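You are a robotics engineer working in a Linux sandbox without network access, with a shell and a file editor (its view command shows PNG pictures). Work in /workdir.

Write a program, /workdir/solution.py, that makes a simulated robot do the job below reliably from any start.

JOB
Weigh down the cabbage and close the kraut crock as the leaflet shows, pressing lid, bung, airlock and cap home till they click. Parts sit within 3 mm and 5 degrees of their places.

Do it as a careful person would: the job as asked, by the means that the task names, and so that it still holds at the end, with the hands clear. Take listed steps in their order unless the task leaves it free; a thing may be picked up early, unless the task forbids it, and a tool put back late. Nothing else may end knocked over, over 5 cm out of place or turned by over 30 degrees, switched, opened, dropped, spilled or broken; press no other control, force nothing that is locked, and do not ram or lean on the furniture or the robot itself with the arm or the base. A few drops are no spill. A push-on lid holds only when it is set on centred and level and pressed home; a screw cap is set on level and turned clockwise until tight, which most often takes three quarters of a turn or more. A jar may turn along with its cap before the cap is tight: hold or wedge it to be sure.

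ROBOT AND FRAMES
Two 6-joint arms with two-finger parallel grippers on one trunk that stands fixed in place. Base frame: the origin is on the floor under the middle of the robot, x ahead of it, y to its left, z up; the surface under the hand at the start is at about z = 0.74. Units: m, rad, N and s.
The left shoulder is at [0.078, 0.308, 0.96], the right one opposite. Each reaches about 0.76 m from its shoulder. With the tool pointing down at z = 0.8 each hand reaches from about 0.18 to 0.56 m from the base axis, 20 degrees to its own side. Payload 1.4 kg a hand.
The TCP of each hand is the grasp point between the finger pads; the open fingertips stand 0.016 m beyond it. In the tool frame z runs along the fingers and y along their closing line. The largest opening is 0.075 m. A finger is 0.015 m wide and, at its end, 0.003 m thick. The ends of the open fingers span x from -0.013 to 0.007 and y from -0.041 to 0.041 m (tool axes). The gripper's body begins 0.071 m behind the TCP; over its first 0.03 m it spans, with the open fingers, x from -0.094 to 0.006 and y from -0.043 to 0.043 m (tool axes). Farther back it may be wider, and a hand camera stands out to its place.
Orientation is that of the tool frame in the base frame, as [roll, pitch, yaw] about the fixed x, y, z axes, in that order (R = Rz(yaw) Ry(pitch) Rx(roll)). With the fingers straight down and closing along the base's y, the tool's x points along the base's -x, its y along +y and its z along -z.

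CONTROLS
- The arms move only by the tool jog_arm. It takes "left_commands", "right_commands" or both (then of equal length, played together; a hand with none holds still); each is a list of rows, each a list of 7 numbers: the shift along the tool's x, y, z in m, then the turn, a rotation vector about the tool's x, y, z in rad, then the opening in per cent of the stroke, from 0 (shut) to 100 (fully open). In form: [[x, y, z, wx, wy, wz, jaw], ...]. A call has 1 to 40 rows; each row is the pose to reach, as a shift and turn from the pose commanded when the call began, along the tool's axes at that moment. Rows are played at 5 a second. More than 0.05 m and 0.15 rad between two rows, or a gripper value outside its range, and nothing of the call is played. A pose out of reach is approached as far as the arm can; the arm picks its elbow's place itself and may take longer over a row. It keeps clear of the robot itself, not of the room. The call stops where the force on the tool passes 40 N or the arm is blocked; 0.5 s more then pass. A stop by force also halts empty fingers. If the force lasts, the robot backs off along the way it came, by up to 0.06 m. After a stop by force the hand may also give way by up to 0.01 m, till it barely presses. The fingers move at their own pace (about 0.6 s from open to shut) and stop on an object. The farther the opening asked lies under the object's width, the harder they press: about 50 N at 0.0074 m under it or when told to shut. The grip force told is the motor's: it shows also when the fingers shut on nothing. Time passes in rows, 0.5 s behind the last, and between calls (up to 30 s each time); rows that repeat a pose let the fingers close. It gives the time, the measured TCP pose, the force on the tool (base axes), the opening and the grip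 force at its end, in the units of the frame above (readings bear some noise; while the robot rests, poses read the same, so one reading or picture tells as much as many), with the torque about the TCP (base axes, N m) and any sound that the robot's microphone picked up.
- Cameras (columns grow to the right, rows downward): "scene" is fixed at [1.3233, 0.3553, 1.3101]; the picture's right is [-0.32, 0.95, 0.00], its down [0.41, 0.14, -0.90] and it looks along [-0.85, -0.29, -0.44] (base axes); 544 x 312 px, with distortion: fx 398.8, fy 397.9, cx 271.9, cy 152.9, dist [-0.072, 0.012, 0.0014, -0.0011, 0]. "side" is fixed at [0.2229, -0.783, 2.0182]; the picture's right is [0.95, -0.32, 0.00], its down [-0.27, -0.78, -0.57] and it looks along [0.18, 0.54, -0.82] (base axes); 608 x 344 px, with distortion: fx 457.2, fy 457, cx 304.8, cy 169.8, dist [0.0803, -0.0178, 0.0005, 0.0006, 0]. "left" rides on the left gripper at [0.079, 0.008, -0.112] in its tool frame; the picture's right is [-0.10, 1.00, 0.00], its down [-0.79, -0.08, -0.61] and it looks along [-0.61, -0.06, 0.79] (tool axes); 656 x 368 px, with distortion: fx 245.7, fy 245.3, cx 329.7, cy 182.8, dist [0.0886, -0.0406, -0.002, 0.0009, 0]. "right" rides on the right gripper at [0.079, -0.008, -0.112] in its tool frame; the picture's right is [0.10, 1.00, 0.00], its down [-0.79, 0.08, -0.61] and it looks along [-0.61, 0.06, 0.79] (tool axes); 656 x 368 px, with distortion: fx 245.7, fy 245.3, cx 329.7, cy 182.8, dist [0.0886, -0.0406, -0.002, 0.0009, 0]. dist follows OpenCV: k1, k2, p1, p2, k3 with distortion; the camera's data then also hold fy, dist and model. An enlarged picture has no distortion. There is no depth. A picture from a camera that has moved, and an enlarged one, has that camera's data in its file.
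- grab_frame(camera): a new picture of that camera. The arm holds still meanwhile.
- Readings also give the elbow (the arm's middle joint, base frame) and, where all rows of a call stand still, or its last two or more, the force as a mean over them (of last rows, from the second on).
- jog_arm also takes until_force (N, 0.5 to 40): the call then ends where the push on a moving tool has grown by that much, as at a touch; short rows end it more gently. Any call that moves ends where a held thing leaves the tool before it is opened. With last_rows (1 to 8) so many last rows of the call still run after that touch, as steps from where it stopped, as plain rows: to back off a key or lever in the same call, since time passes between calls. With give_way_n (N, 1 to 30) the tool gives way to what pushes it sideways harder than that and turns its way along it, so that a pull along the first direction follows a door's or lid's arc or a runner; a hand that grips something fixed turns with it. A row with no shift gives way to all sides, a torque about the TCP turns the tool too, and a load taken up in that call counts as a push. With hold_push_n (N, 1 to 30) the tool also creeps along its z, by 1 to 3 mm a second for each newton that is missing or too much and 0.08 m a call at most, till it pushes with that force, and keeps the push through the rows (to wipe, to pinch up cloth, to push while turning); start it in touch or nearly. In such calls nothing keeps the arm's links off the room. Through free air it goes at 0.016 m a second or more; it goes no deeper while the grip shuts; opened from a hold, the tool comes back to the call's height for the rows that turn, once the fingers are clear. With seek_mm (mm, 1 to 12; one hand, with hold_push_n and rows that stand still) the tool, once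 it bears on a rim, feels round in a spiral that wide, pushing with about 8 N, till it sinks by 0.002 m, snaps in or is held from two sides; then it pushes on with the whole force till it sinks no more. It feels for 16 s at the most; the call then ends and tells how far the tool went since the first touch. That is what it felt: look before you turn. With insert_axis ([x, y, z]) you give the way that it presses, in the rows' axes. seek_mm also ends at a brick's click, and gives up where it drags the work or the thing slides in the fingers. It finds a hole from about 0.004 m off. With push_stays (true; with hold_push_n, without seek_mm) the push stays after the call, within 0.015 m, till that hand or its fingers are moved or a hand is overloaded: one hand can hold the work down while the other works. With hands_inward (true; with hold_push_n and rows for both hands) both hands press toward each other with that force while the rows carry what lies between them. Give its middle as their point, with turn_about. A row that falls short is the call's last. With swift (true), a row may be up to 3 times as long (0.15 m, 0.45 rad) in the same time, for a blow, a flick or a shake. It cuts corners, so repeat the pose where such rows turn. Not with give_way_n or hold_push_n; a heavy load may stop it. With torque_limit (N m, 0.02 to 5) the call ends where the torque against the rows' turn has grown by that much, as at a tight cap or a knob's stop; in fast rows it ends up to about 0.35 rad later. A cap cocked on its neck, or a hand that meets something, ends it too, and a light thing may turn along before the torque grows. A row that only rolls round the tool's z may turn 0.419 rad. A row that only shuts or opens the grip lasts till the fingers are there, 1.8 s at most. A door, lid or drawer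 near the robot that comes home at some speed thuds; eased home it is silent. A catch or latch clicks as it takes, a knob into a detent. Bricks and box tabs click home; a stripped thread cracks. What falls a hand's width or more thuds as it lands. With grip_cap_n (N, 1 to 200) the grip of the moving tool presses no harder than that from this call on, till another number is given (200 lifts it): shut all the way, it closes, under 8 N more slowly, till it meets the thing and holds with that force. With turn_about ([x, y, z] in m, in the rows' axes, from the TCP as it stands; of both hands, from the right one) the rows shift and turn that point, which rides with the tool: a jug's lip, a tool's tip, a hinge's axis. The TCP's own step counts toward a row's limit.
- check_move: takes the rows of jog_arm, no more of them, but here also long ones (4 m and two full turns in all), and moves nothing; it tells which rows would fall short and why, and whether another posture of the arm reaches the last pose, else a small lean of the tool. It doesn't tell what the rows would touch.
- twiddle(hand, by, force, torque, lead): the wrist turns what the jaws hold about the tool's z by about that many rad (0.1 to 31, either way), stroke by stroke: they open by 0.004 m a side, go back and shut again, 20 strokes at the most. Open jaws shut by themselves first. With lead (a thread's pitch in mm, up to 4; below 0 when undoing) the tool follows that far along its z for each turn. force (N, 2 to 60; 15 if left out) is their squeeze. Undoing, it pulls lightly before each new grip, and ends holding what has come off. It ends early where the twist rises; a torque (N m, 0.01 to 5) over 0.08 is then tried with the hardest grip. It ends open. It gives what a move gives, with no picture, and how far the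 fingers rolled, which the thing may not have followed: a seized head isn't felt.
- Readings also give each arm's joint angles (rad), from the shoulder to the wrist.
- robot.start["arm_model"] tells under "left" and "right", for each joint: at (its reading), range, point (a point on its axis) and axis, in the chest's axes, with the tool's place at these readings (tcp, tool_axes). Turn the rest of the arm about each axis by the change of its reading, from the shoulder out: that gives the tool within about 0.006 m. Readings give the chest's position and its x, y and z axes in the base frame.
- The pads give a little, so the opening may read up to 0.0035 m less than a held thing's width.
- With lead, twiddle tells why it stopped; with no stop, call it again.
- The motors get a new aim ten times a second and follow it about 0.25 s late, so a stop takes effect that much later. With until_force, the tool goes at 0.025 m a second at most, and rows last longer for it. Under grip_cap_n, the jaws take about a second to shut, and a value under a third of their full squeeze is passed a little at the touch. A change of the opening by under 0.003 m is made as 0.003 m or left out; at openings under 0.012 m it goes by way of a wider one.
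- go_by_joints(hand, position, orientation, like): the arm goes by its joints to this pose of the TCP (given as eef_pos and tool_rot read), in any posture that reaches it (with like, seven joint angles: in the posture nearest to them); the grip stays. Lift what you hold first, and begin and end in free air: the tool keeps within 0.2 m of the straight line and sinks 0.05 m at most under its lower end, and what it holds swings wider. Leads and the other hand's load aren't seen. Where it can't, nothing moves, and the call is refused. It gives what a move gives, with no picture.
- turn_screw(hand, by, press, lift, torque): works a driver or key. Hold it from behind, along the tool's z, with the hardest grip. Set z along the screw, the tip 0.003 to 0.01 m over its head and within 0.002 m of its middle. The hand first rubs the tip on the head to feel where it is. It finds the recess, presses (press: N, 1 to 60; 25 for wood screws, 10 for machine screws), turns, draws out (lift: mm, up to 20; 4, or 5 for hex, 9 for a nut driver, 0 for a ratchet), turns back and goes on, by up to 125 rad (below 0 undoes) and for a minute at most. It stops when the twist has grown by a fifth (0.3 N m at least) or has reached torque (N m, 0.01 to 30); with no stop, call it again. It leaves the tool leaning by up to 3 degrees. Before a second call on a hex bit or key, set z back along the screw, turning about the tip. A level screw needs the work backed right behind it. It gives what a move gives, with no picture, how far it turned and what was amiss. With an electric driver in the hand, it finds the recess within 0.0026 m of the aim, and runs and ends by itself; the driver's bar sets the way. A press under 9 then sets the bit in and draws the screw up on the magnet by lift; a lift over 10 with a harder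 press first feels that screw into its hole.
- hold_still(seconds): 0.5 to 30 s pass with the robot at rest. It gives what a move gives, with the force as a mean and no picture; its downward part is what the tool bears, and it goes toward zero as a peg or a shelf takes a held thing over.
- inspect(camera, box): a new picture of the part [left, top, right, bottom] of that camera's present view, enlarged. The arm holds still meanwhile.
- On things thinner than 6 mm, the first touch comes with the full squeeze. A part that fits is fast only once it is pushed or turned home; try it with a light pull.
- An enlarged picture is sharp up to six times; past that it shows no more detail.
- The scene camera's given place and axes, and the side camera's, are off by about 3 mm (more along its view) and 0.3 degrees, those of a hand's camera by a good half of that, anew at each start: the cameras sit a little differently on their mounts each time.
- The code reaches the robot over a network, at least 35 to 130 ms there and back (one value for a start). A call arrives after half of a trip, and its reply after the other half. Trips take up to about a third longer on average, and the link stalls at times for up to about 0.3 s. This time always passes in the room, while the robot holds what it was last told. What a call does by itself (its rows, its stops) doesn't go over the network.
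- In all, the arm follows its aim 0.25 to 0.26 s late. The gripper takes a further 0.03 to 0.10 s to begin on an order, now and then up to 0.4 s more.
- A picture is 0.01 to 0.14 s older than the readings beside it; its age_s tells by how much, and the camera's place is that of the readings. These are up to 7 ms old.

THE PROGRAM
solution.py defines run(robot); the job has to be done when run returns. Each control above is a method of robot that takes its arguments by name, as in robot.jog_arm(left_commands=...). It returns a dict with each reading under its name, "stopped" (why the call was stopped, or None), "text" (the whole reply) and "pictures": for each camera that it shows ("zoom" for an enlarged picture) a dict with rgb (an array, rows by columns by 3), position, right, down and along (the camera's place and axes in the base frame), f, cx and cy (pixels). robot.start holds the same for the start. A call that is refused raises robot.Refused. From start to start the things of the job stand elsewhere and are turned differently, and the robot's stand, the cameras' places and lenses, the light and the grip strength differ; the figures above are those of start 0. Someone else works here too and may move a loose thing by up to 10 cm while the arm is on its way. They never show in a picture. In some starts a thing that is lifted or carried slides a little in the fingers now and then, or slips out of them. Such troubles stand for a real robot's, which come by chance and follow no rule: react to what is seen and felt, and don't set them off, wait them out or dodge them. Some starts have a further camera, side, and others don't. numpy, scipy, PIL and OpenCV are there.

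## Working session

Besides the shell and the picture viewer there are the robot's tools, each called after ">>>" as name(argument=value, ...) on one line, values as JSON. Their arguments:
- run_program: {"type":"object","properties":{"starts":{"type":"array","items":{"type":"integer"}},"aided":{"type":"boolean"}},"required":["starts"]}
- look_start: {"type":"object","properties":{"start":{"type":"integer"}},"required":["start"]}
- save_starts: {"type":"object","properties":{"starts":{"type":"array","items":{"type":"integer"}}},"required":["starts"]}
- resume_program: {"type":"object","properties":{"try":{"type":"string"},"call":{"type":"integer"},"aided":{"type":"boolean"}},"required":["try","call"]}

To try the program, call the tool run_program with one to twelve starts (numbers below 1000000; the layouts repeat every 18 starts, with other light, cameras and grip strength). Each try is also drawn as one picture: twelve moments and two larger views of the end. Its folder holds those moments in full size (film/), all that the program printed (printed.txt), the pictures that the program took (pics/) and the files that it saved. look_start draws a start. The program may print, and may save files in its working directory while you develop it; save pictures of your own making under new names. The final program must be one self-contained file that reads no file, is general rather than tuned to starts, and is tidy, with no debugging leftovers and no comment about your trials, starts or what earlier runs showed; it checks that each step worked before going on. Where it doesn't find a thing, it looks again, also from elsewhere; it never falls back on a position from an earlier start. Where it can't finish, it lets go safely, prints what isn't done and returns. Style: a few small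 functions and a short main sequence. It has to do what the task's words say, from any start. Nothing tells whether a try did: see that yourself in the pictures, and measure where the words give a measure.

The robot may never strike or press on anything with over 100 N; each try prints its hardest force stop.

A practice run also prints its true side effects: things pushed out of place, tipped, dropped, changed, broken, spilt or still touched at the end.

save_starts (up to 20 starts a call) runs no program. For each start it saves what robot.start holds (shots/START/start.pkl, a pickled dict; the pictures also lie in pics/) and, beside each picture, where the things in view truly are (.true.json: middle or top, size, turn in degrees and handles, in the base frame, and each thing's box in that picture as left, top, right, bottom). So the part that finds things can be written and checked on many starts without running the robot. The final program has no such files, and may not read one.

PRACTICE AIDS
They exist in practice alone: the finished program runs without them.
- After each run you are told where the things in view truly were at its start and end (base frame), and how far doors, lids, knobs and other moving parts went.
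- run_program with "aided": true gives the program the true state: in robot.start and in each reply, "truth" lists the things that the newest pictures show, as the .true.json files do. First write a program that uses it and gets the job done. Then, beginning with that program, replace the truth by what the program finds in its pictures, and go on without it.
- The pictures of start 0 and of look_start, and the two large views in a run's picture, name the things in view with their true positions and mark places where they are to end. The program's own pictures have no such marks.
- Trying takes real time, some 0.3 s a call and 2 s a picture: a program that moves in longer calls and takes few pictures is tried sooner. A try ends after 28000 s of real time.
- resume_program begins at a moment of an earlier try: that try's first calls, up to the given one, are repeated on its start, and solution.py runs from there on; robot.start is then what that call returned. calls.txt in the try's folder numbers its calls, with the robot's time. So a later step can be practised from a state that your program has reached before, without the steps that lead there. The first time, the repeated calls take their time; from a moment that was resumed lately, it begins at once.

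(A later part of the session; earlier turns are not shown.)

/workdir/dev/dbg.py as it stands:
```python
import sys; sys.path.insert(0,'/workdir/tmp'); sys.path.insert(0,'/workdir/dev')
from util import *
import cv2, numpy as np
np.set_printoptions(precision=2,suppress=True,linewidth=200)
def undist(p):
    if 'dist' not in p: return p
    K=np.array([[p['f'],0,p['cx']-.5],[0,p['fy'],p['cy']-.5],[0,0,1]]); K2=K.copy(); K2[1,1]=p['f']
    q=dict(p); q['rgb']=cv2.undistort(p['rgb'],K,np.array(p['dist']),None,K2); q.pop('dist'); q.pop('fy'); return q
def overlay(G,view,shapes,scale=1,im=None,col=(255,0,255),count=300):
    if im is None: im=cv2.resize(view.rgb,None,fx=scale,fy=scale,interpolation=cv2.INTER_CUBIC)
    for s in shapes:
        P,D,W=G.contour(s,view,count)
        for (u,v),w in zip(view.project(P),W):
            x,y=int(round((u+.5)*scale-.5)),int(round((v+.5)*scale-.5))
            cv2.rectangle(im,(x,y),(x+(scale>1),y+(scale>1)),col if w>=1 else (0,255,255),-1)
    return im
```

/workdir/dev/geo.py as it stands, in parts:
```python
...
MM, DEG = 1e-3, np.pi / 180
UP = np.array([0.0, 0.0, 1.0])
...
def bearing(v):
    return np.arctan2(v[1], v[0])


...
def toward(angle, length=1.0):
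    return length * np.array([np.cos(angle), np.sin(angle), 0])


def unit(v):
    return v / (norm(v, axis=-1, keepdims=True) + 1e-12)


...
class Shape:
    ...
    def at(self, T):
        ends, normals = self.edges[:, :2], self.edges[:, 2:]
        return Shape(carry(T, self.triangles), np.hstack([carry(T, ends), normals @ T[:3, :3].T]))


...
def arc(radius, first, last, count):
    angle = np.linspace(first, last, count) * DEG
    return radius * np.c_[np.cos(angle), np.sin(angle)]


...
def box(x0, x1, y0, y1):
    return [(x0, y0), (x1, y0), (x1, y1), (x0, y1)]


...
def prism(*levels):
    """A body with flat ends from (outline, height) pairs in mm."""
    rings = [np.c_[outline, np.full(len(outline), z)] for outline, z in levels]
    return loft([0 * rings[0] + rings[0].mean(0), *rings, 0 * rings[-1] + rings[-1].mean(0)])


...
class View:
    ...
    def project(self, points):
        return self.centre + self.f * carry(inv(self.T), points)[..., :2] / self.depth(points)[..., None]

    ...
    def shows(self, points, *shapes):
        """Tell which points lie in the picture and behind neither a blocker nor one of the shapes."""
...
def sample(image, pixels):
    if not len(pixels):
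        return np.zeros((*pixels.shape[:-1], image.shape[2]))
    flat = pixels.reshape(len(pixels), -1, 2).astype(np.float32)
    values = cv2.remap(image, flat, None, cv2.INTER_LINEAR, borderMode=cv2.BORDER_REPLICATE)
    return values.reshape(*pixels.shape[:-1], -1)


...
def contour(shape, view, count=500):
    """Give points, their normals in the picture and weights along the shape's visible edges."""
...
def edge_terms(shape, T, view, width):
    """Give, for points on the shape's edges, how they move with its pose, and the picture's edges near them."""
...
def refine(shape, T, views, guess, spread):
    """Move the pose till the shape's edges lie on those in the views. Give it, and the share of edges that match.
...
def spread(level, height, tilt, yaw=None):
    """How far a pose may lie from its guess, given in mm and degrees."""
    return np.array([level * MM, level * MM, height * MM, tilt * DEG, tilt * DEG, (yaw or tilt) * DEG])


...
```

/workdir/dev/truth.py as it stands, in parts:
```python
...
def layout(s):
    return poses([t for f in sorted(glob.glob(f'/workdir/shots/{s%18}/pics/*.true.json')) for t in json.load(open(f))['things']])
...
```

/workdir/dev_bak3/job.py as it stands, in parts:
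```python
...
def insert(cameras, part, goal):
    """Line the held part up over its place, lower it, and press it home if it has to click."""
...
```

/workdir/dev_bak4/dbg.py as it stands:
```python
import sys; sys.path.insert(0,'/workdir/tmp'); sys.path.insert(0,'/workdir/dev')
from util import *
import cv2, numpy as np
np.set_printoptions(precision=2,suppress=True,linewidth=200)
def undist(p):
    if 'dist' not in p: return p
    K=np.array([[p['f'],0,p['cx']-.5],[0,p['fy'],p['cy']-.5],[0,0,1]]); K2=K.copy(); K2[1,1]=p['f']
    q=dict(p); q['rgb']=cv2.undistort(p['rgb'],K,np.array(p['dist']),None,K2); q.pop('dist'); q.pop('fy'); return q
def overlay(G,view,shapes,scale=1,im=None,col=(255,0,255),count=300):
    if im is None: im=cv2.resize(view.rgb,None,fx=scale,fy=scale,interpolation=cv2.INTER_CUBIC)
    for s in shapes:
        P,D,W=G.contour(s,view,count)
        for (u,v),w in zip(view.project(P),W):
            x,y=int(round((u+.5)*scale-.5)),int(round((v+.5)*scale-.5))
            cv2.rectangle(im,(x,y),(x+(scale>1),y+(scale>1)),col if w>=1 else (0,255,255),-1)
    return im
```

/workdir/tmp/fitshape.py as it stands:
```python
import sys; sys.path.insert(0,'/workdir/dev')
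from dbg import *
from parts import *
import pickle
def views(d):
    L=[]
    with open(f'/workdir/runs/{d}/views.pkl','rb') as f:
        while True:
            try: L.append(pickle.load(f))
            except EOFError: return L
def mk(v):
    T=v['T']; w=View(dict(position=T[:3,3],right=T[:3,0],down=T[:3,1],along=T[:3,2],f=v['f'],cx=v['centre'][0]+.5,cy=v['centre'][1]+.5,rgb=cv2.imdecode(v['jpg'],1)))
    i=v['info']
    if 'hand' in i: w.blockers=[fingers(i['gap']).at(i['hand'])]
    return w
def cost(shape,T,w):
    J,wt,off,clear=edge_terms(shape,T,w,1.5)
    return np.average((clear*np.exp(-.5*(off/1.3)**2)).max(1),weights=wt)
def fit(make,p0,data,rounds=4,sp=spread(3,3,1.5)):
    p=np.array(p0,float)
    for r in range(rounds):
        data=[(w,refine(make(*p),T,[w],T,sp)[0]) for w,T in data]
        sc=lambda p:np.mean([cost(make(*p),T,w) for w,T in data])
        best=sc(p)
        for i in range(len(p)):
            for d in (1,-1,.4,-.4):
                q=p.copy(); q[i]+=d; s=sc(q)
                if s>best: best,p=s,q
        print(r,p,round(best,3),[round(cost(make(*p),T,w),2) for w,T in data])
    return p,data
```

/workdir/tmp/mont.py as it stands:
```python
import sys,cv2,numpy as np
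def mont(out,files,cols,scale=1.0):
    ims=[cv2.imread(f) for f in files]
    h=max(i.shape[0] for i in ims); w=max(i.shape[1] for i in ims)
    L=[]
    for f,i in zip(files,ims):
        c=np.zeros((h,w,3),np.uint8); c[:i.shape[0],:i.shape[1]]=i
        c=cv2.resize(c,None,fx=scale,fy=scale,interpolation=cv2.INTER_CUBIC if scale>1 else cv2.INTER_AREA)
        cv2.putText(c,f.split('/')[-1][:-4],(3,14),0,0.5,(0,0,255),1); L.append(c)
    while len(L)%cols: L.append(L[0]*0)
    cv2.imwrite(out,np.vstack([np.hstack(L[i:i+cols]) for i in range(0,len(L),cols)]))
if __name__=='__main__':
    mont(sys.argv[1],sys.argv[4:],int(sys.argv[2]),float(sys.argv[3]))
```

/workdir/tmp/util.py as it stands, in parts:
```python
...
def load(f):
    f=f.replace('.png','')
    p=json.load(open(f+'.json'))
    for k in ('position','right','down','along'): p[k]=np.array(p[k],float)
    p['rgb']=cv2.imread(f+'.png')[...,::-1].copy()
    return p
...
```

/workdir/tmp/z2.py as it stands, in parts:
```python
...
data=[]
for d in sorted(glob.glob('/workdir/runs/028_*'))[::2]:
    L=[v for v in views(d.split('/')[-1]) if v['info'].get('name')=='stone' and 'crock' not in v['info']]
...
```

```bash
cd /workdir && python3 tmp/mont.py tmp/m2.png 2 1 runs/028_start62/v125_059.jpg runs/028_start62/v191_081.jpg runs/028_start62/v235_100.jpg runs/028_start62/v127_060.jpg; awk '/^\[159\]/{p=1} /^\[236\]/{p=0} p' runs/028_start62/log.txt | grep -v -E 'socket|settle' | cut -c1-120
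```

```text
[159] sight stone [0.5 1.5 0.2] [-0.4  0.  -0.1] 0.623 0.093
[159] checkpoint holding stone
[161]  part [ 0.2 -0.  -0.1] [-0.2 -0.2  0.1] 0.678
[161]  miss [0.2 0.4 5.2] [ 0.   0.2 -0.3]
[165]  part [ 0.1 -0.3 -0.5] [-0.2 -0.3 -0.1] 0.691
[165]  miss [-0.6  0.7  1.3] [ 0.5  0.1 -0.1]
[166]  lower 31.3 [ 0.3  0.1 -0. ]
[167]  lower 27.3 [-0.6 -0.4 -1.6]
[168]  lower 23.3 [0.7 0.5 2.3]
[169]  lower 19.3 [-0.6  0.6 -0.2]
[170]  lower 15.3 [0.7 0.4 2.1]
[171]  lower 11.3 [0.2 1.1 2.7]
[172]  lower 7.3 [0.2 1.4 2.7]
[173]  lower 3.3 [0.7 0.7 2.4]
[174]  part [ 0.1 -0.1  0.1] [0.3 0.2 0.1] 0.748
[174]  miss [-0.6  0.5  5.8] [-0.   0.1  0.2]
[176]  part [ 0.4 -0.1  0.1] [-0.1  0.1 -0.1] 0.717
[176]  miss [-0.4 -0.2 -0.6] [-0.3  0.   0.1]
[177]  lower 17.4 [-1.8  0.3 -1.5]
[178]  lower 13.4 [1.2 0.3 1. ]
[179]  lower 9.4 [-0.2  0.4 -1.1]
[180]  lower 5.4 [0.8 0.6 1.8]
[181]  lower 1.4 [ 0.4 -0.1  1.8]
[182]  part [-0.7 -0.1 -1.3] [-0.1  0.5 -0.3] 0.000
[182]  miss [-0.   2.1  3.4] [ 0.1 -0.  -0.1]
[185]  part [0. 0. 0.] [ 0.  0. -0.] 0.000
[185]  miss [ 0.4  0.7 -1.5] [-0.2  0.   0.1]
[187]  part [0. 0. 0.] [ 0. -0.  0.] 0.000
[187]  miss [0.2 0.3 0.3] [ 0.   0.4 -0.1]
[191]  part [ 0.1 -2.7 -2.3] [ 0.1  1.  -0.7] 0.785
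[191] placed stone [ 2.7  1.2 -0. ] [-1.  -0.2 -0.7]
[191] plan stone left 50.0 0.040 6.9 [536.9 -27.8 849.8]
[194] sight stone [ 2.9  0.3 -1. ] [-0.  -0.5 -0. ] 0.627 0.060
[196] sight stone [-1.1  0.8  0.4] [ 0.1 -0.2  1. ] 0.680 0.125
[202] grip stone 39.4 [-0.4 -0.6  1.4]
[204] sight stone [-1.4 -0.2  1.3] [-0.2 -0.2 -0.9] 0.761 0.214
[204] checkpoint holding stone
[206]  part [-0.5 -0.2 -0.1] [-0.2  0.1 -0.1] 0.809
[206]  miss [-0.7 -4.9  3.7] [-0.7  0.2 -0.1]
[208]  part [ 0.  -0.1 -0.4] [-0.2  0.  -0.3] 0.809
[208]  miss [ 1.   0.9 -0.1] [ 0.3 -0.1 -0.1]
[209]  lower 29.9 [-0.5  0.3 -1.8]
[210]  lower 25.9 [ 0.4 -0.3  2.1]
[211]  lower 21.9 [0.  0.1 2.3]
[212]  lower 17.9 [0.6 0.  3.5]
[213]  lower 13.9 [0.1 0.3 2.2]
[214]  lower 9.9 [ 0.8 -0.4  2.8]
[215]  lower 5.9 [ 1.7 -0.4  2.8]
[216]  lower 1.9 [ 1.5 -0.2  1.6]
[217]  part [-0.7 -0.  -0. ] [0.1 0.1 0.5] 0.806
[217]  miss [0.7 0.9 3.9] [0.  0.  0.5]
[219]  part [-0.   0.4 -0.5] [-0.3  0.1 -0.6] 0.803
[219]  miss [ 0.   0.4 -0.7] [ 0.  -0.1  0. ]
[220]  lower 17.3 [ 0.  -0.7  0.8]
[221]  lower 13.3 [-0.1  0.3  0.8]
[222]  lower 9.3 [ 0.2 -0.2  0.3]
[223]  lower 5.3 [-0.1 -0.4 -0.9]
[224]  lower 1.3 [-0.7 -0.   0.5]
[225]  part [0. 0. 0.] [-0. -0. -0.] 0.000
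[225]  miss [-1.7  1.5  2.8] [-0.1  0.   0. ]
[229]  part [0. 0. 0.] [-0.  0.  0.] 0.000
[229]  miss [-1.1  0.7 -0.4] [-0.1 -0.  -0. ]
[231]  part [0. 0. 0.] [ 0. -0. -0.] 0.000
[231]  miss [-0.2  0.7 -0.2] [0.1 0.1 0.1]
[235]  part [-1.  -0.6 -3.1] [0.3 0.5 0.8] 0.772
[235] placed stone [ 0.6 -0.1 -1.3] [-0.6  0.2  0.8]
[235] checkpoint fitted stone
[235] plan lid right 45.0 0.042 5.7 [539.1 -27.9 891.6]
[238] sight lid [ 0.2 -1.1  2.2] [-0.3 -0.2 -0. ] 0.783 0.001
[240] sight lid [-0.4 -0.1  0.3] [-0.2 -0.2 -0. ] 0.841 0.001
[243] grip lid 41.1 [-0.6  0.7 -0.7]
[245] sight lid [-0.5  0.4  0.2] [-0.3 -0.2 -0.1] 0.901 0.005
[245] checkpoint holding lid
[249]  part [-1.5 -1.2 -0.4] [ 0.  -0.1  0.1] 0.758
[249]  miss [-2.8 -1.3  3.9] [-0.9  0.2  0.2]
[252]  part [-0.  -0.2 -0.2] [-0.2  0.   0.2] 0.763
[252]  miss [-0.6  0.3 -0.1] [ 0.1 -0.1  0.3]
[252] checkpoint aligned lid
[253]  lower 9.9 [ 0.2  0.4 -0. ]
[254]  lower 5.9 [-0.1  0.9 -0.7]
[255]  lower 1.9 [-0.3 -0.1  1.2]
[256]  seat [0.3 0.5 1.5]
[257]  press 5 [-0.6, -0.5, 6.2] [-0.7 -0.2 -0.8] [-0.   0.1 -0.1] 40.5  
[258]  press 8 [-1.6, -0.3, 9.8] [-1.1 -0.4 -2.4] [-0.1  0.2 -0.1] 40.5  
[259]  press 11 [-0.5, -1.0, 14.1] [-3.1 -0.9 -5.3] [-0.2  0.3 -0. ] 40.5 snap 
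[260]  press 0 [-3.8, -2.3, -2.0] [-0.3  0.6 -0.1] [ 0.1 -0.1  0. ] 40.5  
[262] checkpoint fitted lid
[262] plan bung right 40.0 0.032 5.1 [537.9 -30.1 914. ]
[265] sight bung [1.4 1.4 0.1] [-0.   0.1 -0.2] 0.814 0.119
[267] sight bung [0.2 1.1 0.2] [-0.1 -0.2 -0.4] 0.817 0.088
[270] grip bung 26.6 [ 0.6  0.4 -0. ]
[272] sight bung [ 1.5  0.3 -0.9] [-0.3 -0.   0.9] 0.637 0.304
[272] checkpoint holding bung
[276]  part [ 0.   0.4 -1.4] [-0.   0.1 -0.2] 0.869
[276]  miss [-2.4  0.4  4.3] [0.1 0.  0.2]
[280]  part [-0.2 -0.2  0.3] [-0.1  0.1 -0.1] 0.887
[280]  miss [ 0.6 -0.9  1.7] [-0.1 -0.  -0. ]
[283]  part [-0.  -0.   0.2] [-0.2  0.   0. ] 0.886
[283]  miss [-0.6 -1.  -1.6] [-0.1  0.2  0.1]
[286]  part [-0.  -0.3 -0. ] [-0.2 -0.1 -0.1] 0.880
[286]  miss [ 0.6 -0.7  0.7] [-0.2 -0.1  0.1]
[290]  part [ 0.1 -0.  -0.5] [-0.1  0.1 -0.1] 0.882
[290]  miss [ 0.1 -0.7 -0.6] [-0.1  0.1 -0.3]
[290] checkpoint aligned bung
[291]  lower 14.4 [-0.4  0.4  0.8]
[292]  lower 10.4 [-0.1  0.3  0.3]
[293]  lower 6.4 [ 0.8 -0.5  3.3]
[294]  lower 2.4 [ 1.  -0.6  5.2]
[295]  seat [ 1.5 -1.3  5.4]
[296]  press 5 [-2.5, -0.6, 10.2] [ 0.1 -1.4  1.6] [-0.1 -0.3  0.1] 30.8  
[297]  press 8 [-1.1, -0.8, 14.1] [-0.8 -1.  -0.1] [-0.3  0.1  0.2] 30.8  
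[298]  press 11 [-0.9, -0.4, 13.2] [-1.6 -1.8 -5. ] [-0.8  0.7  0.1] 30.8 snap 
[299]  press 0 [-0.8, -0.7, -2.0] [ 0.8 -0.3  0.3] [-0.3  0.   0.2] 30.8  
[301] checkpoint fitted bung
[301] plan cup right 45.0 0.036 5.2 [536.7 -28.  920.3]
[304] sight cup [-1.1  0.5  2.3] [-0.2  0.3  0.1] 0.607 0.084
[306] sight cup [-0.4  0.  -0.1] [-0.2  0.2 -0.3] 0.600 0.082
[310] grip cup 35.2 [ 0.3 -0.2 -0.9]
[312] sight cup [-0.3  0.5  0.4] [ 0.1 -0.3 -0.3] 0.602 0.114
[312] checkpoint holding cup
[316]  part [ 0.3  0.1 -0.1] [-0.1  0.3  0.4] 0.522
[316]  miss [-3.4  3.7  4.5] [-0.3  0.2  0.3]
[320]  part [-0.5 -0.   0.1] [-0.1  0.  -0. ] 0.530
[320]  miss [ 0.6 -0.9  0.3] [ 0.   0.  -0.2]
[323]  part [-0.3 -0.3  0.1] [-0.1  0.1 -0. ] 0.531
[323]  miss [ 0.1 -0.9 -0.5] [ 0.1  0.2 -0.2]
[323] checkpoint aligned cup
[324]  lower 22.5 [ 0.2  0.1 -0.7]
[325]  lower 18.5 [0.  0.4 0.3]
[326]  lower 14.5 [0.  0.1 0.3]
[327]  lower 10.5 [ 0.3 -0.2 -1.7]
[328]  lower 6.5 [0.  0.2 2.4]
[329]  lower 2.5 [-0.2 -0.   2.3]
[330]  seat [-0.1  0.1  2.1]
[331]  press 5 [-1.2, 0.1, 6.1] [-1.1 -0.3 -0.9] [-0.1  0.2  0. ] 35.2  
[332]  press 8 [-0.4, -0.9, 9.6] [-1.8 -0.7 -3. ] [-0.4  0.7 -0. ] 35.2  
[333]  press 11 [0.0, -0.6, 14.3] [-2.8 -1.7 -4.9] [-0.5  0.9 -0. ] 35.2  
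[334]  press 14 [-0.5, 0.5, 16.3] [-2.9 -3.2 -7. ] [-0.6  1.1 -0.2] 35.2 snap 
[335]  press 0 [0.0, 0.9, -3.9] [-0.7 -0.1  0.2] [ 0.   0.  -0.1] 35.2  
[337] checkpoint fitted cup
[337] plan bell right 55.0 0.023 5.5 [538.4 -27.5 966.4]
[340] sight bell [-0.3  0.7  0.5] [-0.3  0.1  1.9] 0.876 0.288
[342] sight bell [-0.4  0.7  0.2] [-0.3  0.   0.1] 0.881 0.196
[345] grip bell 21.8 [-0.3 -1.2 -0.9]
[347] sight bell [-0.  -1.2  0.1] [0.2 1.4 0.1] 0.875 0.440
[347] checkpoint holding bell
[351]  part [-0.7 -0.5  0.2] [ 0.4 -0.6  0.1] 0.772
[351]  miss [-1.9  1.2  4.7] [ 0.1 -0.7  0.1]
[356]  part [ 0.2 -0.2 -0.1] [-0.6  0.3 -0.3] 0.822
[356]  miss [ 0.  -2.3  0.5] [-0.6  0.6 -0.5]
[360]  part [ 0.  -0.2  0.1] [-0.1 -0.2 -0.3] 0.789
[360]  miss [-0.3  0.5  0. ] [-0.1 -0.2 -0.5]
[360] checkpoint aligned bell
[361]  lower 33.0 [-0.9 -0.1  0.6]
[362]  lower 29.0 [-0.  -0.2  0.8]
[363]  lower 25.0 [ 0.7 -0.3 -0.5]
[364]  lower 21.0 [-0.3  0.4 -0.6]
[365]  lower 17.0 [-0.2 -0.2  0.1]
[366]  lower 13.0 [-0.8 -0.3  0.1]
[367]  lower 9.0 [-0.2  0.2 -0.1]
[368]  lower 5.0 [0.7 1.3 1. ]
[369]  lower 1.0 [-0.6 -0.3 -1.3]
[371]  part [-0.2 -0.5  0.2] [ 0.2 -0.7 -0.6] 0.667
[371]  miss [-0.4  1.2 -2.4] [-0.3 -0.6 -0.5]
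[374]  part [-0.1 -0.5  0.2] [-0.2 -0.2 -1.3] 0.673
[374]  miss [0.5 0.4 0.9] [-0.2 -0.2 -1.4]
[378]  part [ 0.6  0.3 -3. ] [-0.  -0.1  1.2] 0.693
[378] placed bell [ 1.1  0.4 -0. ] [-0.1 -0.1 -0.2]
[378] checkpoint fitted bell
[378] plan cap right 50.0 0.043 5.4 [538.4 -29.5 987.6]
[381] sight cap [-2.2  1.6  2.9] [-0.3  0.1  0.3] 0.876 0.260
[383] sight cap [-0.2  0.4  0.6] [-0.3  0.  -0.3] 0.856 0.192
[388] grip cap 41.6 [ 0.   0.1 -0.1]
[390] sight cap [ 0.4 -0.2 -0.4] [-0.5 -0.1  0.2] 0.944 0.227
[390] checkpoint holding cap
[394]  part [ 0.7  0.5 -0.2] [0.3 0.2 0.1] 0.878
[394]  miss [0.1 0.2 2.6] [0.5 0.2 0.2]
[397]  part [ 0.1 -0.2 -0. ] [-0.2  0.1 -0. ] 0.890
[397]  miss [-0.  -0.5  0.7] [0.3 0.2 0.2]
[397] checkpoint aligned cap
[398]  lower 12.7 [-0.2 -0.2 -0.5]
[399]  lower 8.7 [ 0.8 -0.2  1.9]
[400]  lower 4.7 [0.5 0.1 2. ]
[401]  seat [ 0.  -0.1  2.3]
[402]  press 5 [-1.0, -0.7, 6.6] [-0.6 -0.8 -1.2] [-0.   0.1 -0.1] 41.6  
[403]  press 8 [0.9, 0.2, 10.0] [-1.1 -0.7 -2.9] [-0.2  0.5 -0. ] 41.6  
[404]  press 11 [-0.8, -0.4, 13.0] [-2.  -1.8 -6.1] [-0.3  0.8 -0.1] 41.6 snap 
[405]  press 0 [4.6, 2.1, -1.4] [ 0.2 -0.7  1. ] [ 0.2  0.  -0.2] 41.6  
[407] checkpoint fitted cap
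```

View /workdir/tmp/m2.png

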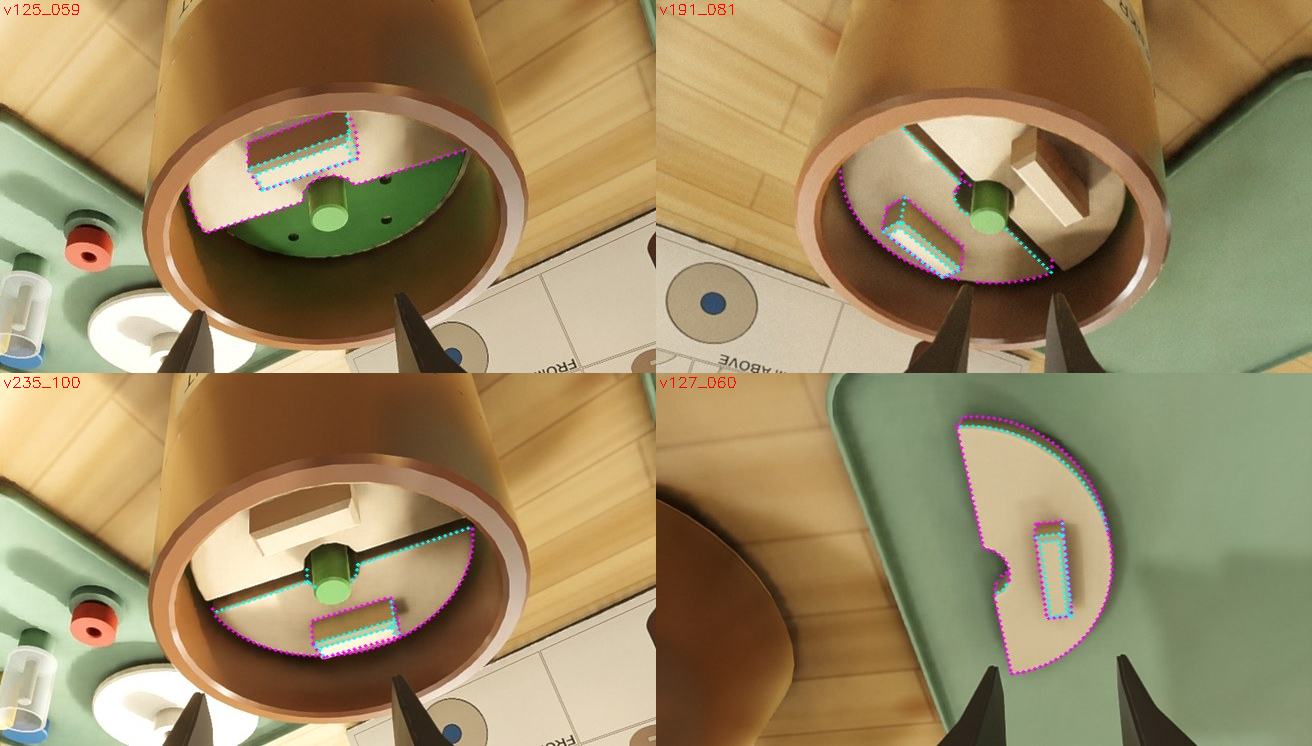

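```bash
cd /workdir && cat > tmp/z3.py <<'E'
import sys,glob; sys.path.insert(0,'/workdir/tmp')
from fitshape import *
np.set_printoptions(precision=2,suppress=True,linewidth=200)
data=[]
for d in sorted(glob.glob('/workdir/runs/028_*')):
    L=[v for v in views(d.split('/')[-1]) if v['info'].get('name')=='stone' and 'crock' not in v['info']]
    data+=[(mk(v),v['info']['T']) for v in L]
data=data[::3]
print(len(data))
def make(y0,y1,r,h,hx,h0,h1,ht,ch,R=61):
    a0=np.degrees(np.arcsin(y0/R)); a1=np.degrees(np.arcsin(y1/r))
    hm=np.vstack([arc(R,a0,180-a0,31),arc(r,180-a1,a1,7)])
    return prism((hm,0),(hm,h))+prism((box(-hx,hx,h0,h1),h),(box(-hx,hx,h0,h1),ht-ch),(box(-hx+ch,hx-ch,h0+ch,h1-ch),ht))
p=np.array([2,2,12,18,20.4,27.9,39.9,34.4,2.])
for it in range(6):
    H=np.zeros((len(p),len(p))); g=np.zeros(len(p)); new=[]; sh=make(*p)
    D=[(make(*(p+0.01*e)).edges[:,:2]-sh.edges[:,:2])/0.01 for e in np.eye(len(p))]
    for w,T in data:
        T,q=refine(sh,T,[w],T,spread(5,5,2)); new.append((w,T))
        S=sh.at(T); P,N,W=contour(S,w); J,wt,off,clear=edge_terms(sh,T,w,1.2)
        a,b=S.edges[:,0],S.edges[:,1]; L=((b-a)**2).sum(1)+1e-15
        t=(((P[:,None]-a)*(b-a)).sum(2)/L).clip(0,1); dist=norm(P[:,None]-a-t[...,None]*(b-a),axis=2); i=dist.argmin(1); t=t[np.arange(len(P)),i][:,None]
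        K=np.stack([(((1-t)*d[i,0]+t*d[i,1])@T[:3,:3].T*J[:,:3]).sum(1) for d in D],1)
        vote=clear*np.exp(-.5*(off/1.5)**2); tot=vote.sum(1)+1e-9; r=(vote*off).sum(1)/tot; ww=wt*tot/(tot+.3)
        A=J.T@(ww[:,None]*J)+np.diag(spread(5,5,2)**-2); B=J.T@(ww[:,None]*K); 
        H+=K.T@(ww[:,None]*K)-B.T@np.linalg.solve(A,B); g+=K.T@(ww*r)-B.T@np.linalg.solve(A,J.T@(ww*r))
    data=new; p=p+np.linalg.solve(H+np.eye(len(p)),g); print(p,np.mean([cost(make(*p),refine(make(*p),T,[w],T,spread(5,5,2))[0],w) for w,T in data]))
E
time python3 tmp/z3.py | cut -c1-130; grep -H -E 'placed stone|label' runs/028_*/log.txt | cut -c6-100
```

```text
34
[ 2.15  2.1  12.11 17.87 20.18 28.06 40.1  34.5   1.97] 0.7649082103578073
[ 2.3   2.21 12.19 17.75 20.14 28.16 40.18 34.44  1.97] 0.768773640761336
[ 2.34  2.22 12.24 17.67 20.12 28.23 40.23 34.4   1.96] 0.7691234422281488
[ 2.37  2.24 12.29 17.63 20.11 28.26 40.26 34.36  1.96] 0.7690178396622596
[ 2.41  2.26 12.33 17.6  20.1  28.29 40.28 34.34  1.96] 0.7687435648368278
[ 2.44  2.28 12.36 17.58 20.08 28.32 40.29 34.32  1.96] 0.7691533562148462
028_start62/log.txt:[36] label 252 22.0
028_start62/log.txt:[125] placed stone [1.  0.5 0. ] [ 0.3 -0.6  0.3]
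028_start62/log.txt:[191] placed stone [ 2.7  1.2 -0. ] [-1.  -0.2 -0.7]
028_start62/log.txt:[235] placed stone [ 0.6 -0.1 -1.3] [-0.6  0.2  0.8]
028_start63/log.txt:[35] label 222 27.2
028_start63/log.txt:[123] placed stone [-1.4  1.7  0.1] [ 0.3  0.6 -0.5]
028_start63/log.txt:[164] placed stone [ 1.  -0.9 -0. ] [-0.6  0.3 -0.5]
028_start64/log.txt:[35] label 417 32.0
028_start64/log.txt:[116] placed stone [-1.1  0.5 -0.6] [ 0.1  0.8 -1.2]
028_start64/log.txt:[178] placed stone [-0.5  0.2 -0.9] [-0.1 -0.6 -0. ]
028_start66/log.txt:[35] label 247 22.7
028_start66/log.txt:[130] placed stone [ 0.2 -0.5 -0.1] [ 0.3 -0.4  1. ]
028_start66/log.txt:[176] placed stone [ 0.7  0.4 -1. ] [-0.3 -0.   2.1]
028_start67/log.txt:[35] label 195 31.9
028_start67/log.txt:[122] placed stone [-1.4  0.6 -0. ] [-0.1  0.7 -0.5]
028_start67/log.txt:[191] placed stone [ 1.  -0.1 -0.5] [-0.5 -0.4  0.2]
028_start69/log.txt:[35] label 417 11.6
028_start69/log.txt:[125] placed stone [-0.8  1.4  0.1] [0.2 0.7 0.1]
028_start69/log.txt:[164] placed stone [ 0.4  0.2 -1.3] [-0.5 -0.2 -1.3]
028_start70/log.txt:[35] label 257 25.4
028_start70/log.txt:[123] placed stone [-0.7  0.1 -0.7] [-0.2  0.4  1.5]
028_start70/log.txt:[165] placed stone [ 0.7 -0.2 -0.2] [ 0.1 -0.3  0.8]
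028_start71/log.txt:[35] label 99 -0.059
028_start71/log.txt:[173] placed stone [-0.9  0.3 -0.6] [-0.1 -0.4 -3.3]
028_start71/log.txt:[248] placed stone [-1.4 -0.3  0.4] [ 0.3  0.8 -1.6]
028_start72/log.txt:[35] label 225 32.0
028_start72/log.txt:[126] placed stone [-1.2  0.2  0.2] [ 0.3  0.7 -0.6]
028_start72/log.txt:[170] placed stone [-0.9  0.6 -1.2] [-0.9 -0.7  0.3]
028_start73/log.txt:[35] label 359 30.6
028_start73/log.txt:[128] placed stone [-0.5 -0.7 -1.1] [-0.8  0.3 -1.4]
028_start73/log.txt:[200] placed stone [-0.2 -0.2 -0.9] [-0.4 -0.4  0. ]
028_start74/log.txt:[35] label 447 -0.025
028_start74/log.txt:[125] placed stone [-0.6 -0.2 -0.1] [ 0.3 -0.7  0.3]
028_start74/log.txt:[173] placed stone [ 0.  -0.3 -1. ] [-0.6  0.3  1.6]
028_start75/log.txt:[35] label 396 19.0
028_start75/log.txt:[122] placed stone [-1.6 -0.3 -0.6] [ 0.1  0.6 -0.3]
real	0m34.830s
user	0m33.461s
sys	0m1.260s
```

```bash
cd /workdir && python3 - <<'E'
import pickle,cv2,numpy as np,sys
sys.path.insert(0,'/workdir/dev'); sys.path.insert(0,'/workdir/tmp')
rows=[]
for s in (71,74):
    T,V=pickle.load(open(f'runs/028_start{s}/label.pkl','rb'))
    ims=[cv2.resize(cv2.imdecode(v['jpg'],1)[...,::-1],(328,184),interpolation=cv2.INTER_AREA) for v in V]
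    print(s,[ (round(np.degrees(np.arctan2(*(v['T'][:2,3]-T[:2,3])[::-1]))),round(v['T'][2,3],2)) for v in V])
    while len(ims)%4: ims.append(ims[0]*0)
    rows+=[np.hstack(ims[i:i+4]) for i in range(0,len(ims),4)]
cv2.imwrite('tmp/m.png',np.vstack(rows))
E
grep -h ' label ' runs/02[5-8]*/log.txt | awk '{printf "%s/%s  ",$3%360,$4}'; cat tmp/y3.py
```

```text
71 [(125, np.float64(1.31)), (146, np.float64(1.05)), (145, np.float64(0.99)), (114, np.float64(1.02)), (100, np.float64(0.93)), (125, np.float64(1.04)), (154, np.float64(1.04)), (180, np.float64(1.04)), (-155, np.float64(1.1)), (-153, np.float64(0.99)), (-124, np.float64(1.02)), (-93, np.float64(0.92)), (-118, np.float64(1.04)), (-163, np.float64(1.04)), (171, np.float64(1.02))]
74 [(134, np.float64(1.18)), (151, np.float64(1.1)), (152, np.float64(0.99)), (120, np.float64(1.02)), (91, np.float64(0.93)), (114, np.float64(1.04)), (160, np.float64(1.04)), (-175, np.float64(1.02)), (-139, np.float64(1.1)), (-142, np.float64(1.0)), (-118, np.float64(1.02)), (-89, np.float64(0.93)), (-113, np.float64(1.04)), (-158, np.float64(1.04)), (177, np.float64(1.02))]
179/32.9  252/25.3  223/24.7  88/-0.006  52/31.9  57/31.3  322/29.3  247/24.0  195/31.9  59/3.5  257/24.2  104/22.3  225/28.9  260/26.2  1/31.4  46/-1.5  358/27.6  38/16.6  180/31.6  323/27.2  53/4.6  1/31.7  252/22.0  222/27.2  57/32.0  247/22.7  195/31.9  57/11.6  257/25.4  99/-0.059  225/32.0  359/30.6  87/-0.025  36/19.0  import sys; sys.path.insert(0,'/workdir/tmp')
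from fitshape import *
import glob,truth
rows_=[]; out=[]
for d in sorted(glob.glob('/workdir/runs/02[5-9]*/label.pkl')):
    s=int(d.split('start')[1].split('/')[0]); true=bearing(truth.layout(s)['crock'][:3,0])/DEG-90
    C,V=pickle.load(open(d,'rb')); views_=[mk(v) for v in V]
    angles=(true+np.arange(-180,180))*DEG
    outward=np.array([toward(a) for a in angles]); wall=C[:3,3]+0.076*outward
    paleness,weight=np.zeros(360),np.full(360,1e-6)
    for view in views_:
        rows=wall+np.array([56,58,77,79,40,45,90,95])[:,None,None]*MM*UP
        green=np.log(sample(view.smooth,view.project(rows))[...,1])
        facing=np.sum(outward*unit(view.T[:3,3]-rows[2]),1)
        seen=view.shows(rows[[0,-1]]).all(0)*np.clip(facing-.1,0,1)**2
        paleness+=seen*np.clip((green[:4].mean(0)-green[4:].mean(0))/.4,0,1); weight+=seen
    ev=(paleness-.5*weight)/(weight+.02)
    p=paleness/weight
    lo=np.argmax(np.cumsum(ev[180:120:-1]*1.0)); hi=np.argmax(np.cumsum(ev[180:240]))
    out.append(ev)
    print(s,round((true+180)%360-180),'edges',-lo-.5,hi+.5,'w',weight[[145,215]].round(2),'est',[int(np.argmax(sum(np.roll(ev,k) for k in range(-h,h+1))))-180 for h in (32,33,34,35)])
```

View /workdir/tmp/m.png

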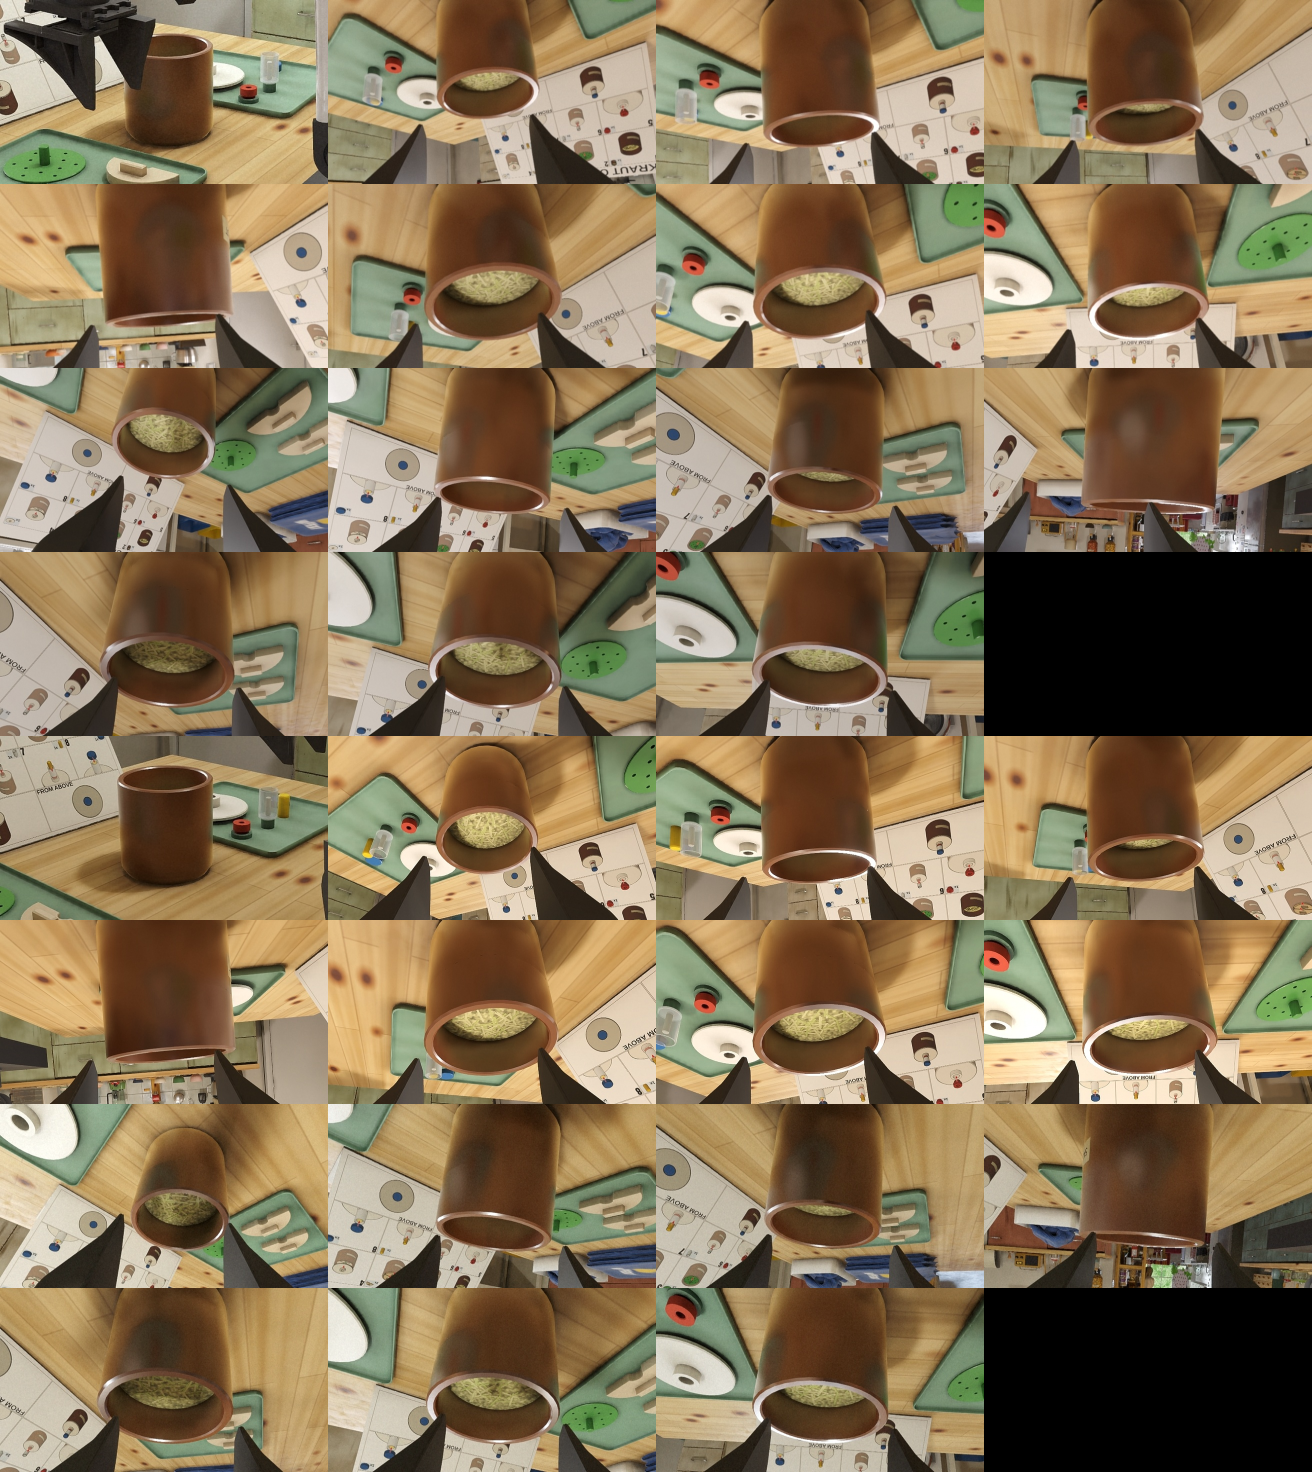

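```bash
cd /workdir && cat > tmp/z4.py <<'E'
import sys; sys.path.insert(0,'/workdir/tmp')
from fitshape import *
import glob,truth
ims=[]
for d in sorted(glob.glob('/workdir/runs/02[5-9]*/label.pkl')):
    s=int(d.split('start')[1].split('/')[0]); true=bearing(truth.layout(s)['crock'][:3,0])/DEG-90
    if abs((true+180)%360-180)>50: continue
    C,V=pickle.load(open(d,'rb'))
    angles=(true+np.arange(-80,80,.25))*DEG
    outward=np.array([toward(a) for a in angles]); wall=C[:3,3]+0.076*outward
    rows=wall+np.arange(110,25,-1.)[:,None,None]*MM*UP
    best=[]
    for v in V:
        view=mk(v); facing=np.sum(outward*unit(view.T[:3,3]-rows[40]),1)
        im=sample(view.rgb.astype(np.float32),view.project(rows))*(facing>0.02)[None,:,None]
        best.append((max(facing[184],facing[456]),im))
    best.sort(key=lambda b:-b[0])
    row=np.hstack([b[1] for b in best[:2]]).astype(np.uint8)[...,::-1].copy()
    for x in (184,456,824,1096): row[:8,x]=(0,255,0)
    cv2.putText(row,f'{s} {best[0][0]:.2f} {best[1][0]:.2f}',(260,20),0,.5,(0,255,0),1)
    ims.append(row)
cv2.imwrite('/workdir/tmp/m.png',np.vstack(ims))
E
python3 tmp/z4.py
```

```text
(no output)
```

View /workdir/tmp/m.png

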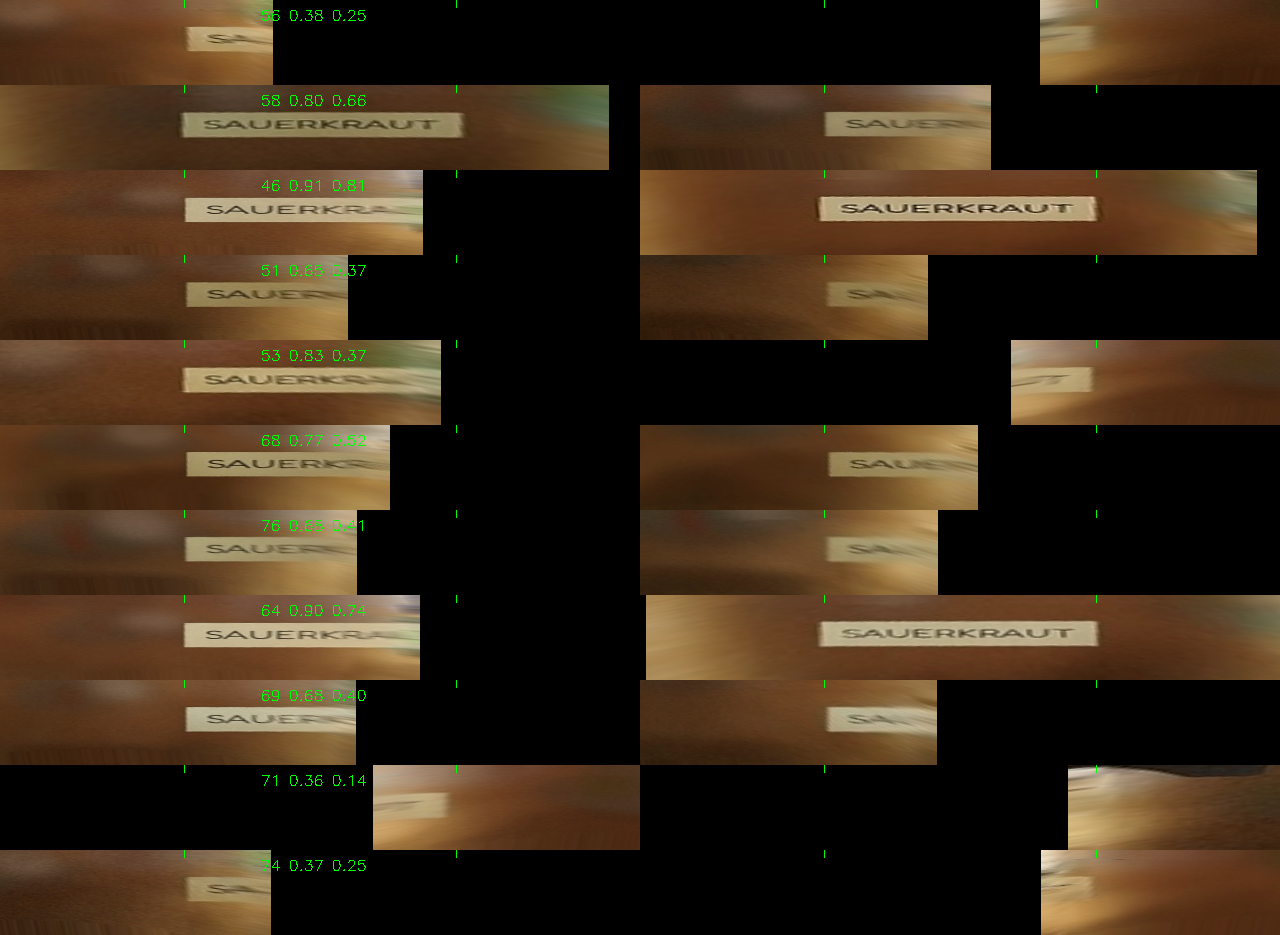

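```bash
cd /workdir && cat > tmp/z5.py <<'E'
import sys; sys.path.insert(0,'/workdir/tmp')
from fitshape import *
import glob,truth,itertools
D=[]
for d in sorted(glob.glob('/workdir/runs/02[5-9]*/label.pkl')+glob.glob('/workdir/runs/03*/label.pkl')):
    s=int(d.split('start')[1].split('/')[0]); true=bearing(truth.layout(s)['crock'][:3,0])/DEG-90
    C,V=pickle.load(open(d,'rb'))
    angles=(true+np.arange(-180,180))*DEG
    outward=np.array([toward(a) for a in angles]); wall=C[:3,3]+0.076*outward
    rows=wall+np.array([58,60,75,77,44,48,87,91])[:,None,None]*MM*UP
    rows0=wall+np.array([56,58,77,79,40,45,90,95])[:,None,None]*MM*UP
    L=[]
    for v in V:
        view=mk(v); facing=np.sum(outward*unit(view.T[:3,3]-rows[2]),1)
        c=[np.log(sample(view.smooth,view.project(r))) for r in (rows0,rows)]
        L.append(([x[:4].mean(0)-x[4:].mean(0) for x in c],facing,view.shows(rows[[0,-1]]).all(0)))
    D.append((s,L))
for r,ch,thr,h in itertools.product((0,1),(1,2),(.4,.3,.2,'f'),(33,)):
    E=[];S=[]
    for s,L in D:
        p,w=np.zeros(360),np.full(360,1e-6)
        for c,facing,sh in L:
            seen=sh*np.clip(facing-.1,0,1)**2
            t=thr if thr!='f' else .1+.4*facing.clip(0)
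            p+=seen*np.clip(c[r][:,ch]/t,0,1); w+=seen
        ev=(p-.5*w)/(w+.02); sc=sum(np.roll(ev,k) for k in range(-h,h+1))
        E.append(int(np.argmax(sc))-180); S.append(sc.max())
    print(r,ch,thr,h,'rms %.2f'%np.sqrt(np.mean(np.square(E))),'min %.1f'%min(S),''.join('%2d'%e for e in E))
E
python3 tmp/z5.py
```

```text
0 1 0.4 33 rms 1.00 min -0.1 -1 0-1 0 2 0 1-1 0 0 0-1 0 0 1 0-1-1 0 1 0 1 0-1 0-1-1 0 0-4 0 0 0-1
0 1 0.3 33 rms 0.86 min 0.6  0 0-1 0 2 0 1-1 0 0 0-1 0 0 1 0-1-1 0 0 0 0 0-1 1-1-1 0 0-3 0 0 0-1
0 1 0.2 33 rms 0.69 min 1.9  0 0-1 0 1 0 1-1 0 0 0-1 0 0 1 0 0-1 0 0-1 1 0-1 0-1 0 0 0-2 0 0 0-1
0 1 f 33 rms 0.71 min 1.9  0 0 0 0 1 0 0-1 0 0 0-1 1 0 1 0-1-1 0 1 0 1 0 0 0-1-1 0 0-2 1 0 0-1
0 2 0.4 33 rms 0.80 min -1.3 -1 0 0 0 2 0 1-1 0 0 0-1 0 0 1 0 0-1 0 0 0 0 0 0 0-1-1 0 0-3 0 0 0-1
0 2 0.3 33 rms 0.77 min 1.2  0 0-1 0 1 0 1-1 0 0 0-1 0 0 0 0 0-1 0 1 0 0 0-1 0-1-1 0 0-3 0 0 0-1
0 2 0.2 33 rms 0.66 min 2.1  0 0-1 0 0 0 0-1 0 0 0-1 0 0 1 0-1-1 0 0-1 1 0-1 0-1 0 0 0-2 0 0 0-1
0 2 f 33 rms 0.62 min 1.6  0 0 0 0 1 0 0-1 0 0 0-1 1 0 1 0 0-1 0 0 0 0 0 0 0-1-1 0 0-2 0 0 0-1
1 1 0.4 33 rms 0.86 min 0.3  0 0-1 0 2 0 0-1 0 0 0-1 0 0 1 0-1-1 0 0 0 1 0-1 1-1-1 0 0-3 0 0 0-1
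1 1 0.3 33 rms 0.75 min 1.2  0 0-1 0 1 0 1-1 0 0 0-1 0 0 1 0-1-1 0 0-1 1 0-1 0-1-1 0 0-2 0 0-1-1
1 1 0.2 33 rms 0.73 min 2.2  0 0-1-1 0 0 0-1 0 0 0-1 0 0 1 0 0-1 1 0-1 1 0-1 0-1 0 0-1-2 0 0-1-1
1 1 f 33 rms 0.66 min 2.2  0 0 0 0 0 0 1-1 0 0 0-1 0 0 1 0-1-1 0 1 0 0 0 0 0-1-1 0 0-2 0 0-1-1
1 2 0.4 33 rms 0.69 min 1.3  0 0-1 0 1 0 1-1 0 0 0-1 0 0 1 0 0-1 0 1 0 0 0-1 0-1-1 0 0-2 0 0 0-1
1 2 0.3 33 rms 0.62 min 2.1  0 0-1 0 0 0 0-1 0 0 0-1 0 0 1 0 0-1 0 0-1 0 0-1 0-1 0 0 0-2 0 0 0-1
1 2 0.2 33 rms 0.71 min 2.4  0 0 0 0 0 0 0-1 0 0 0-1 0 0 1 0-1-1 0 0-1 1 0-1-1-1 0-1 0-2 0 0-1-1
1 2 f 33 rms 0.59 min 2.4  0 0 0 0 0 0 0-1 0 0 0-1 0 0 1 0-1-1 0 0 0 0 0-1 0-1 0 0 0-2 0 0 0-1
```

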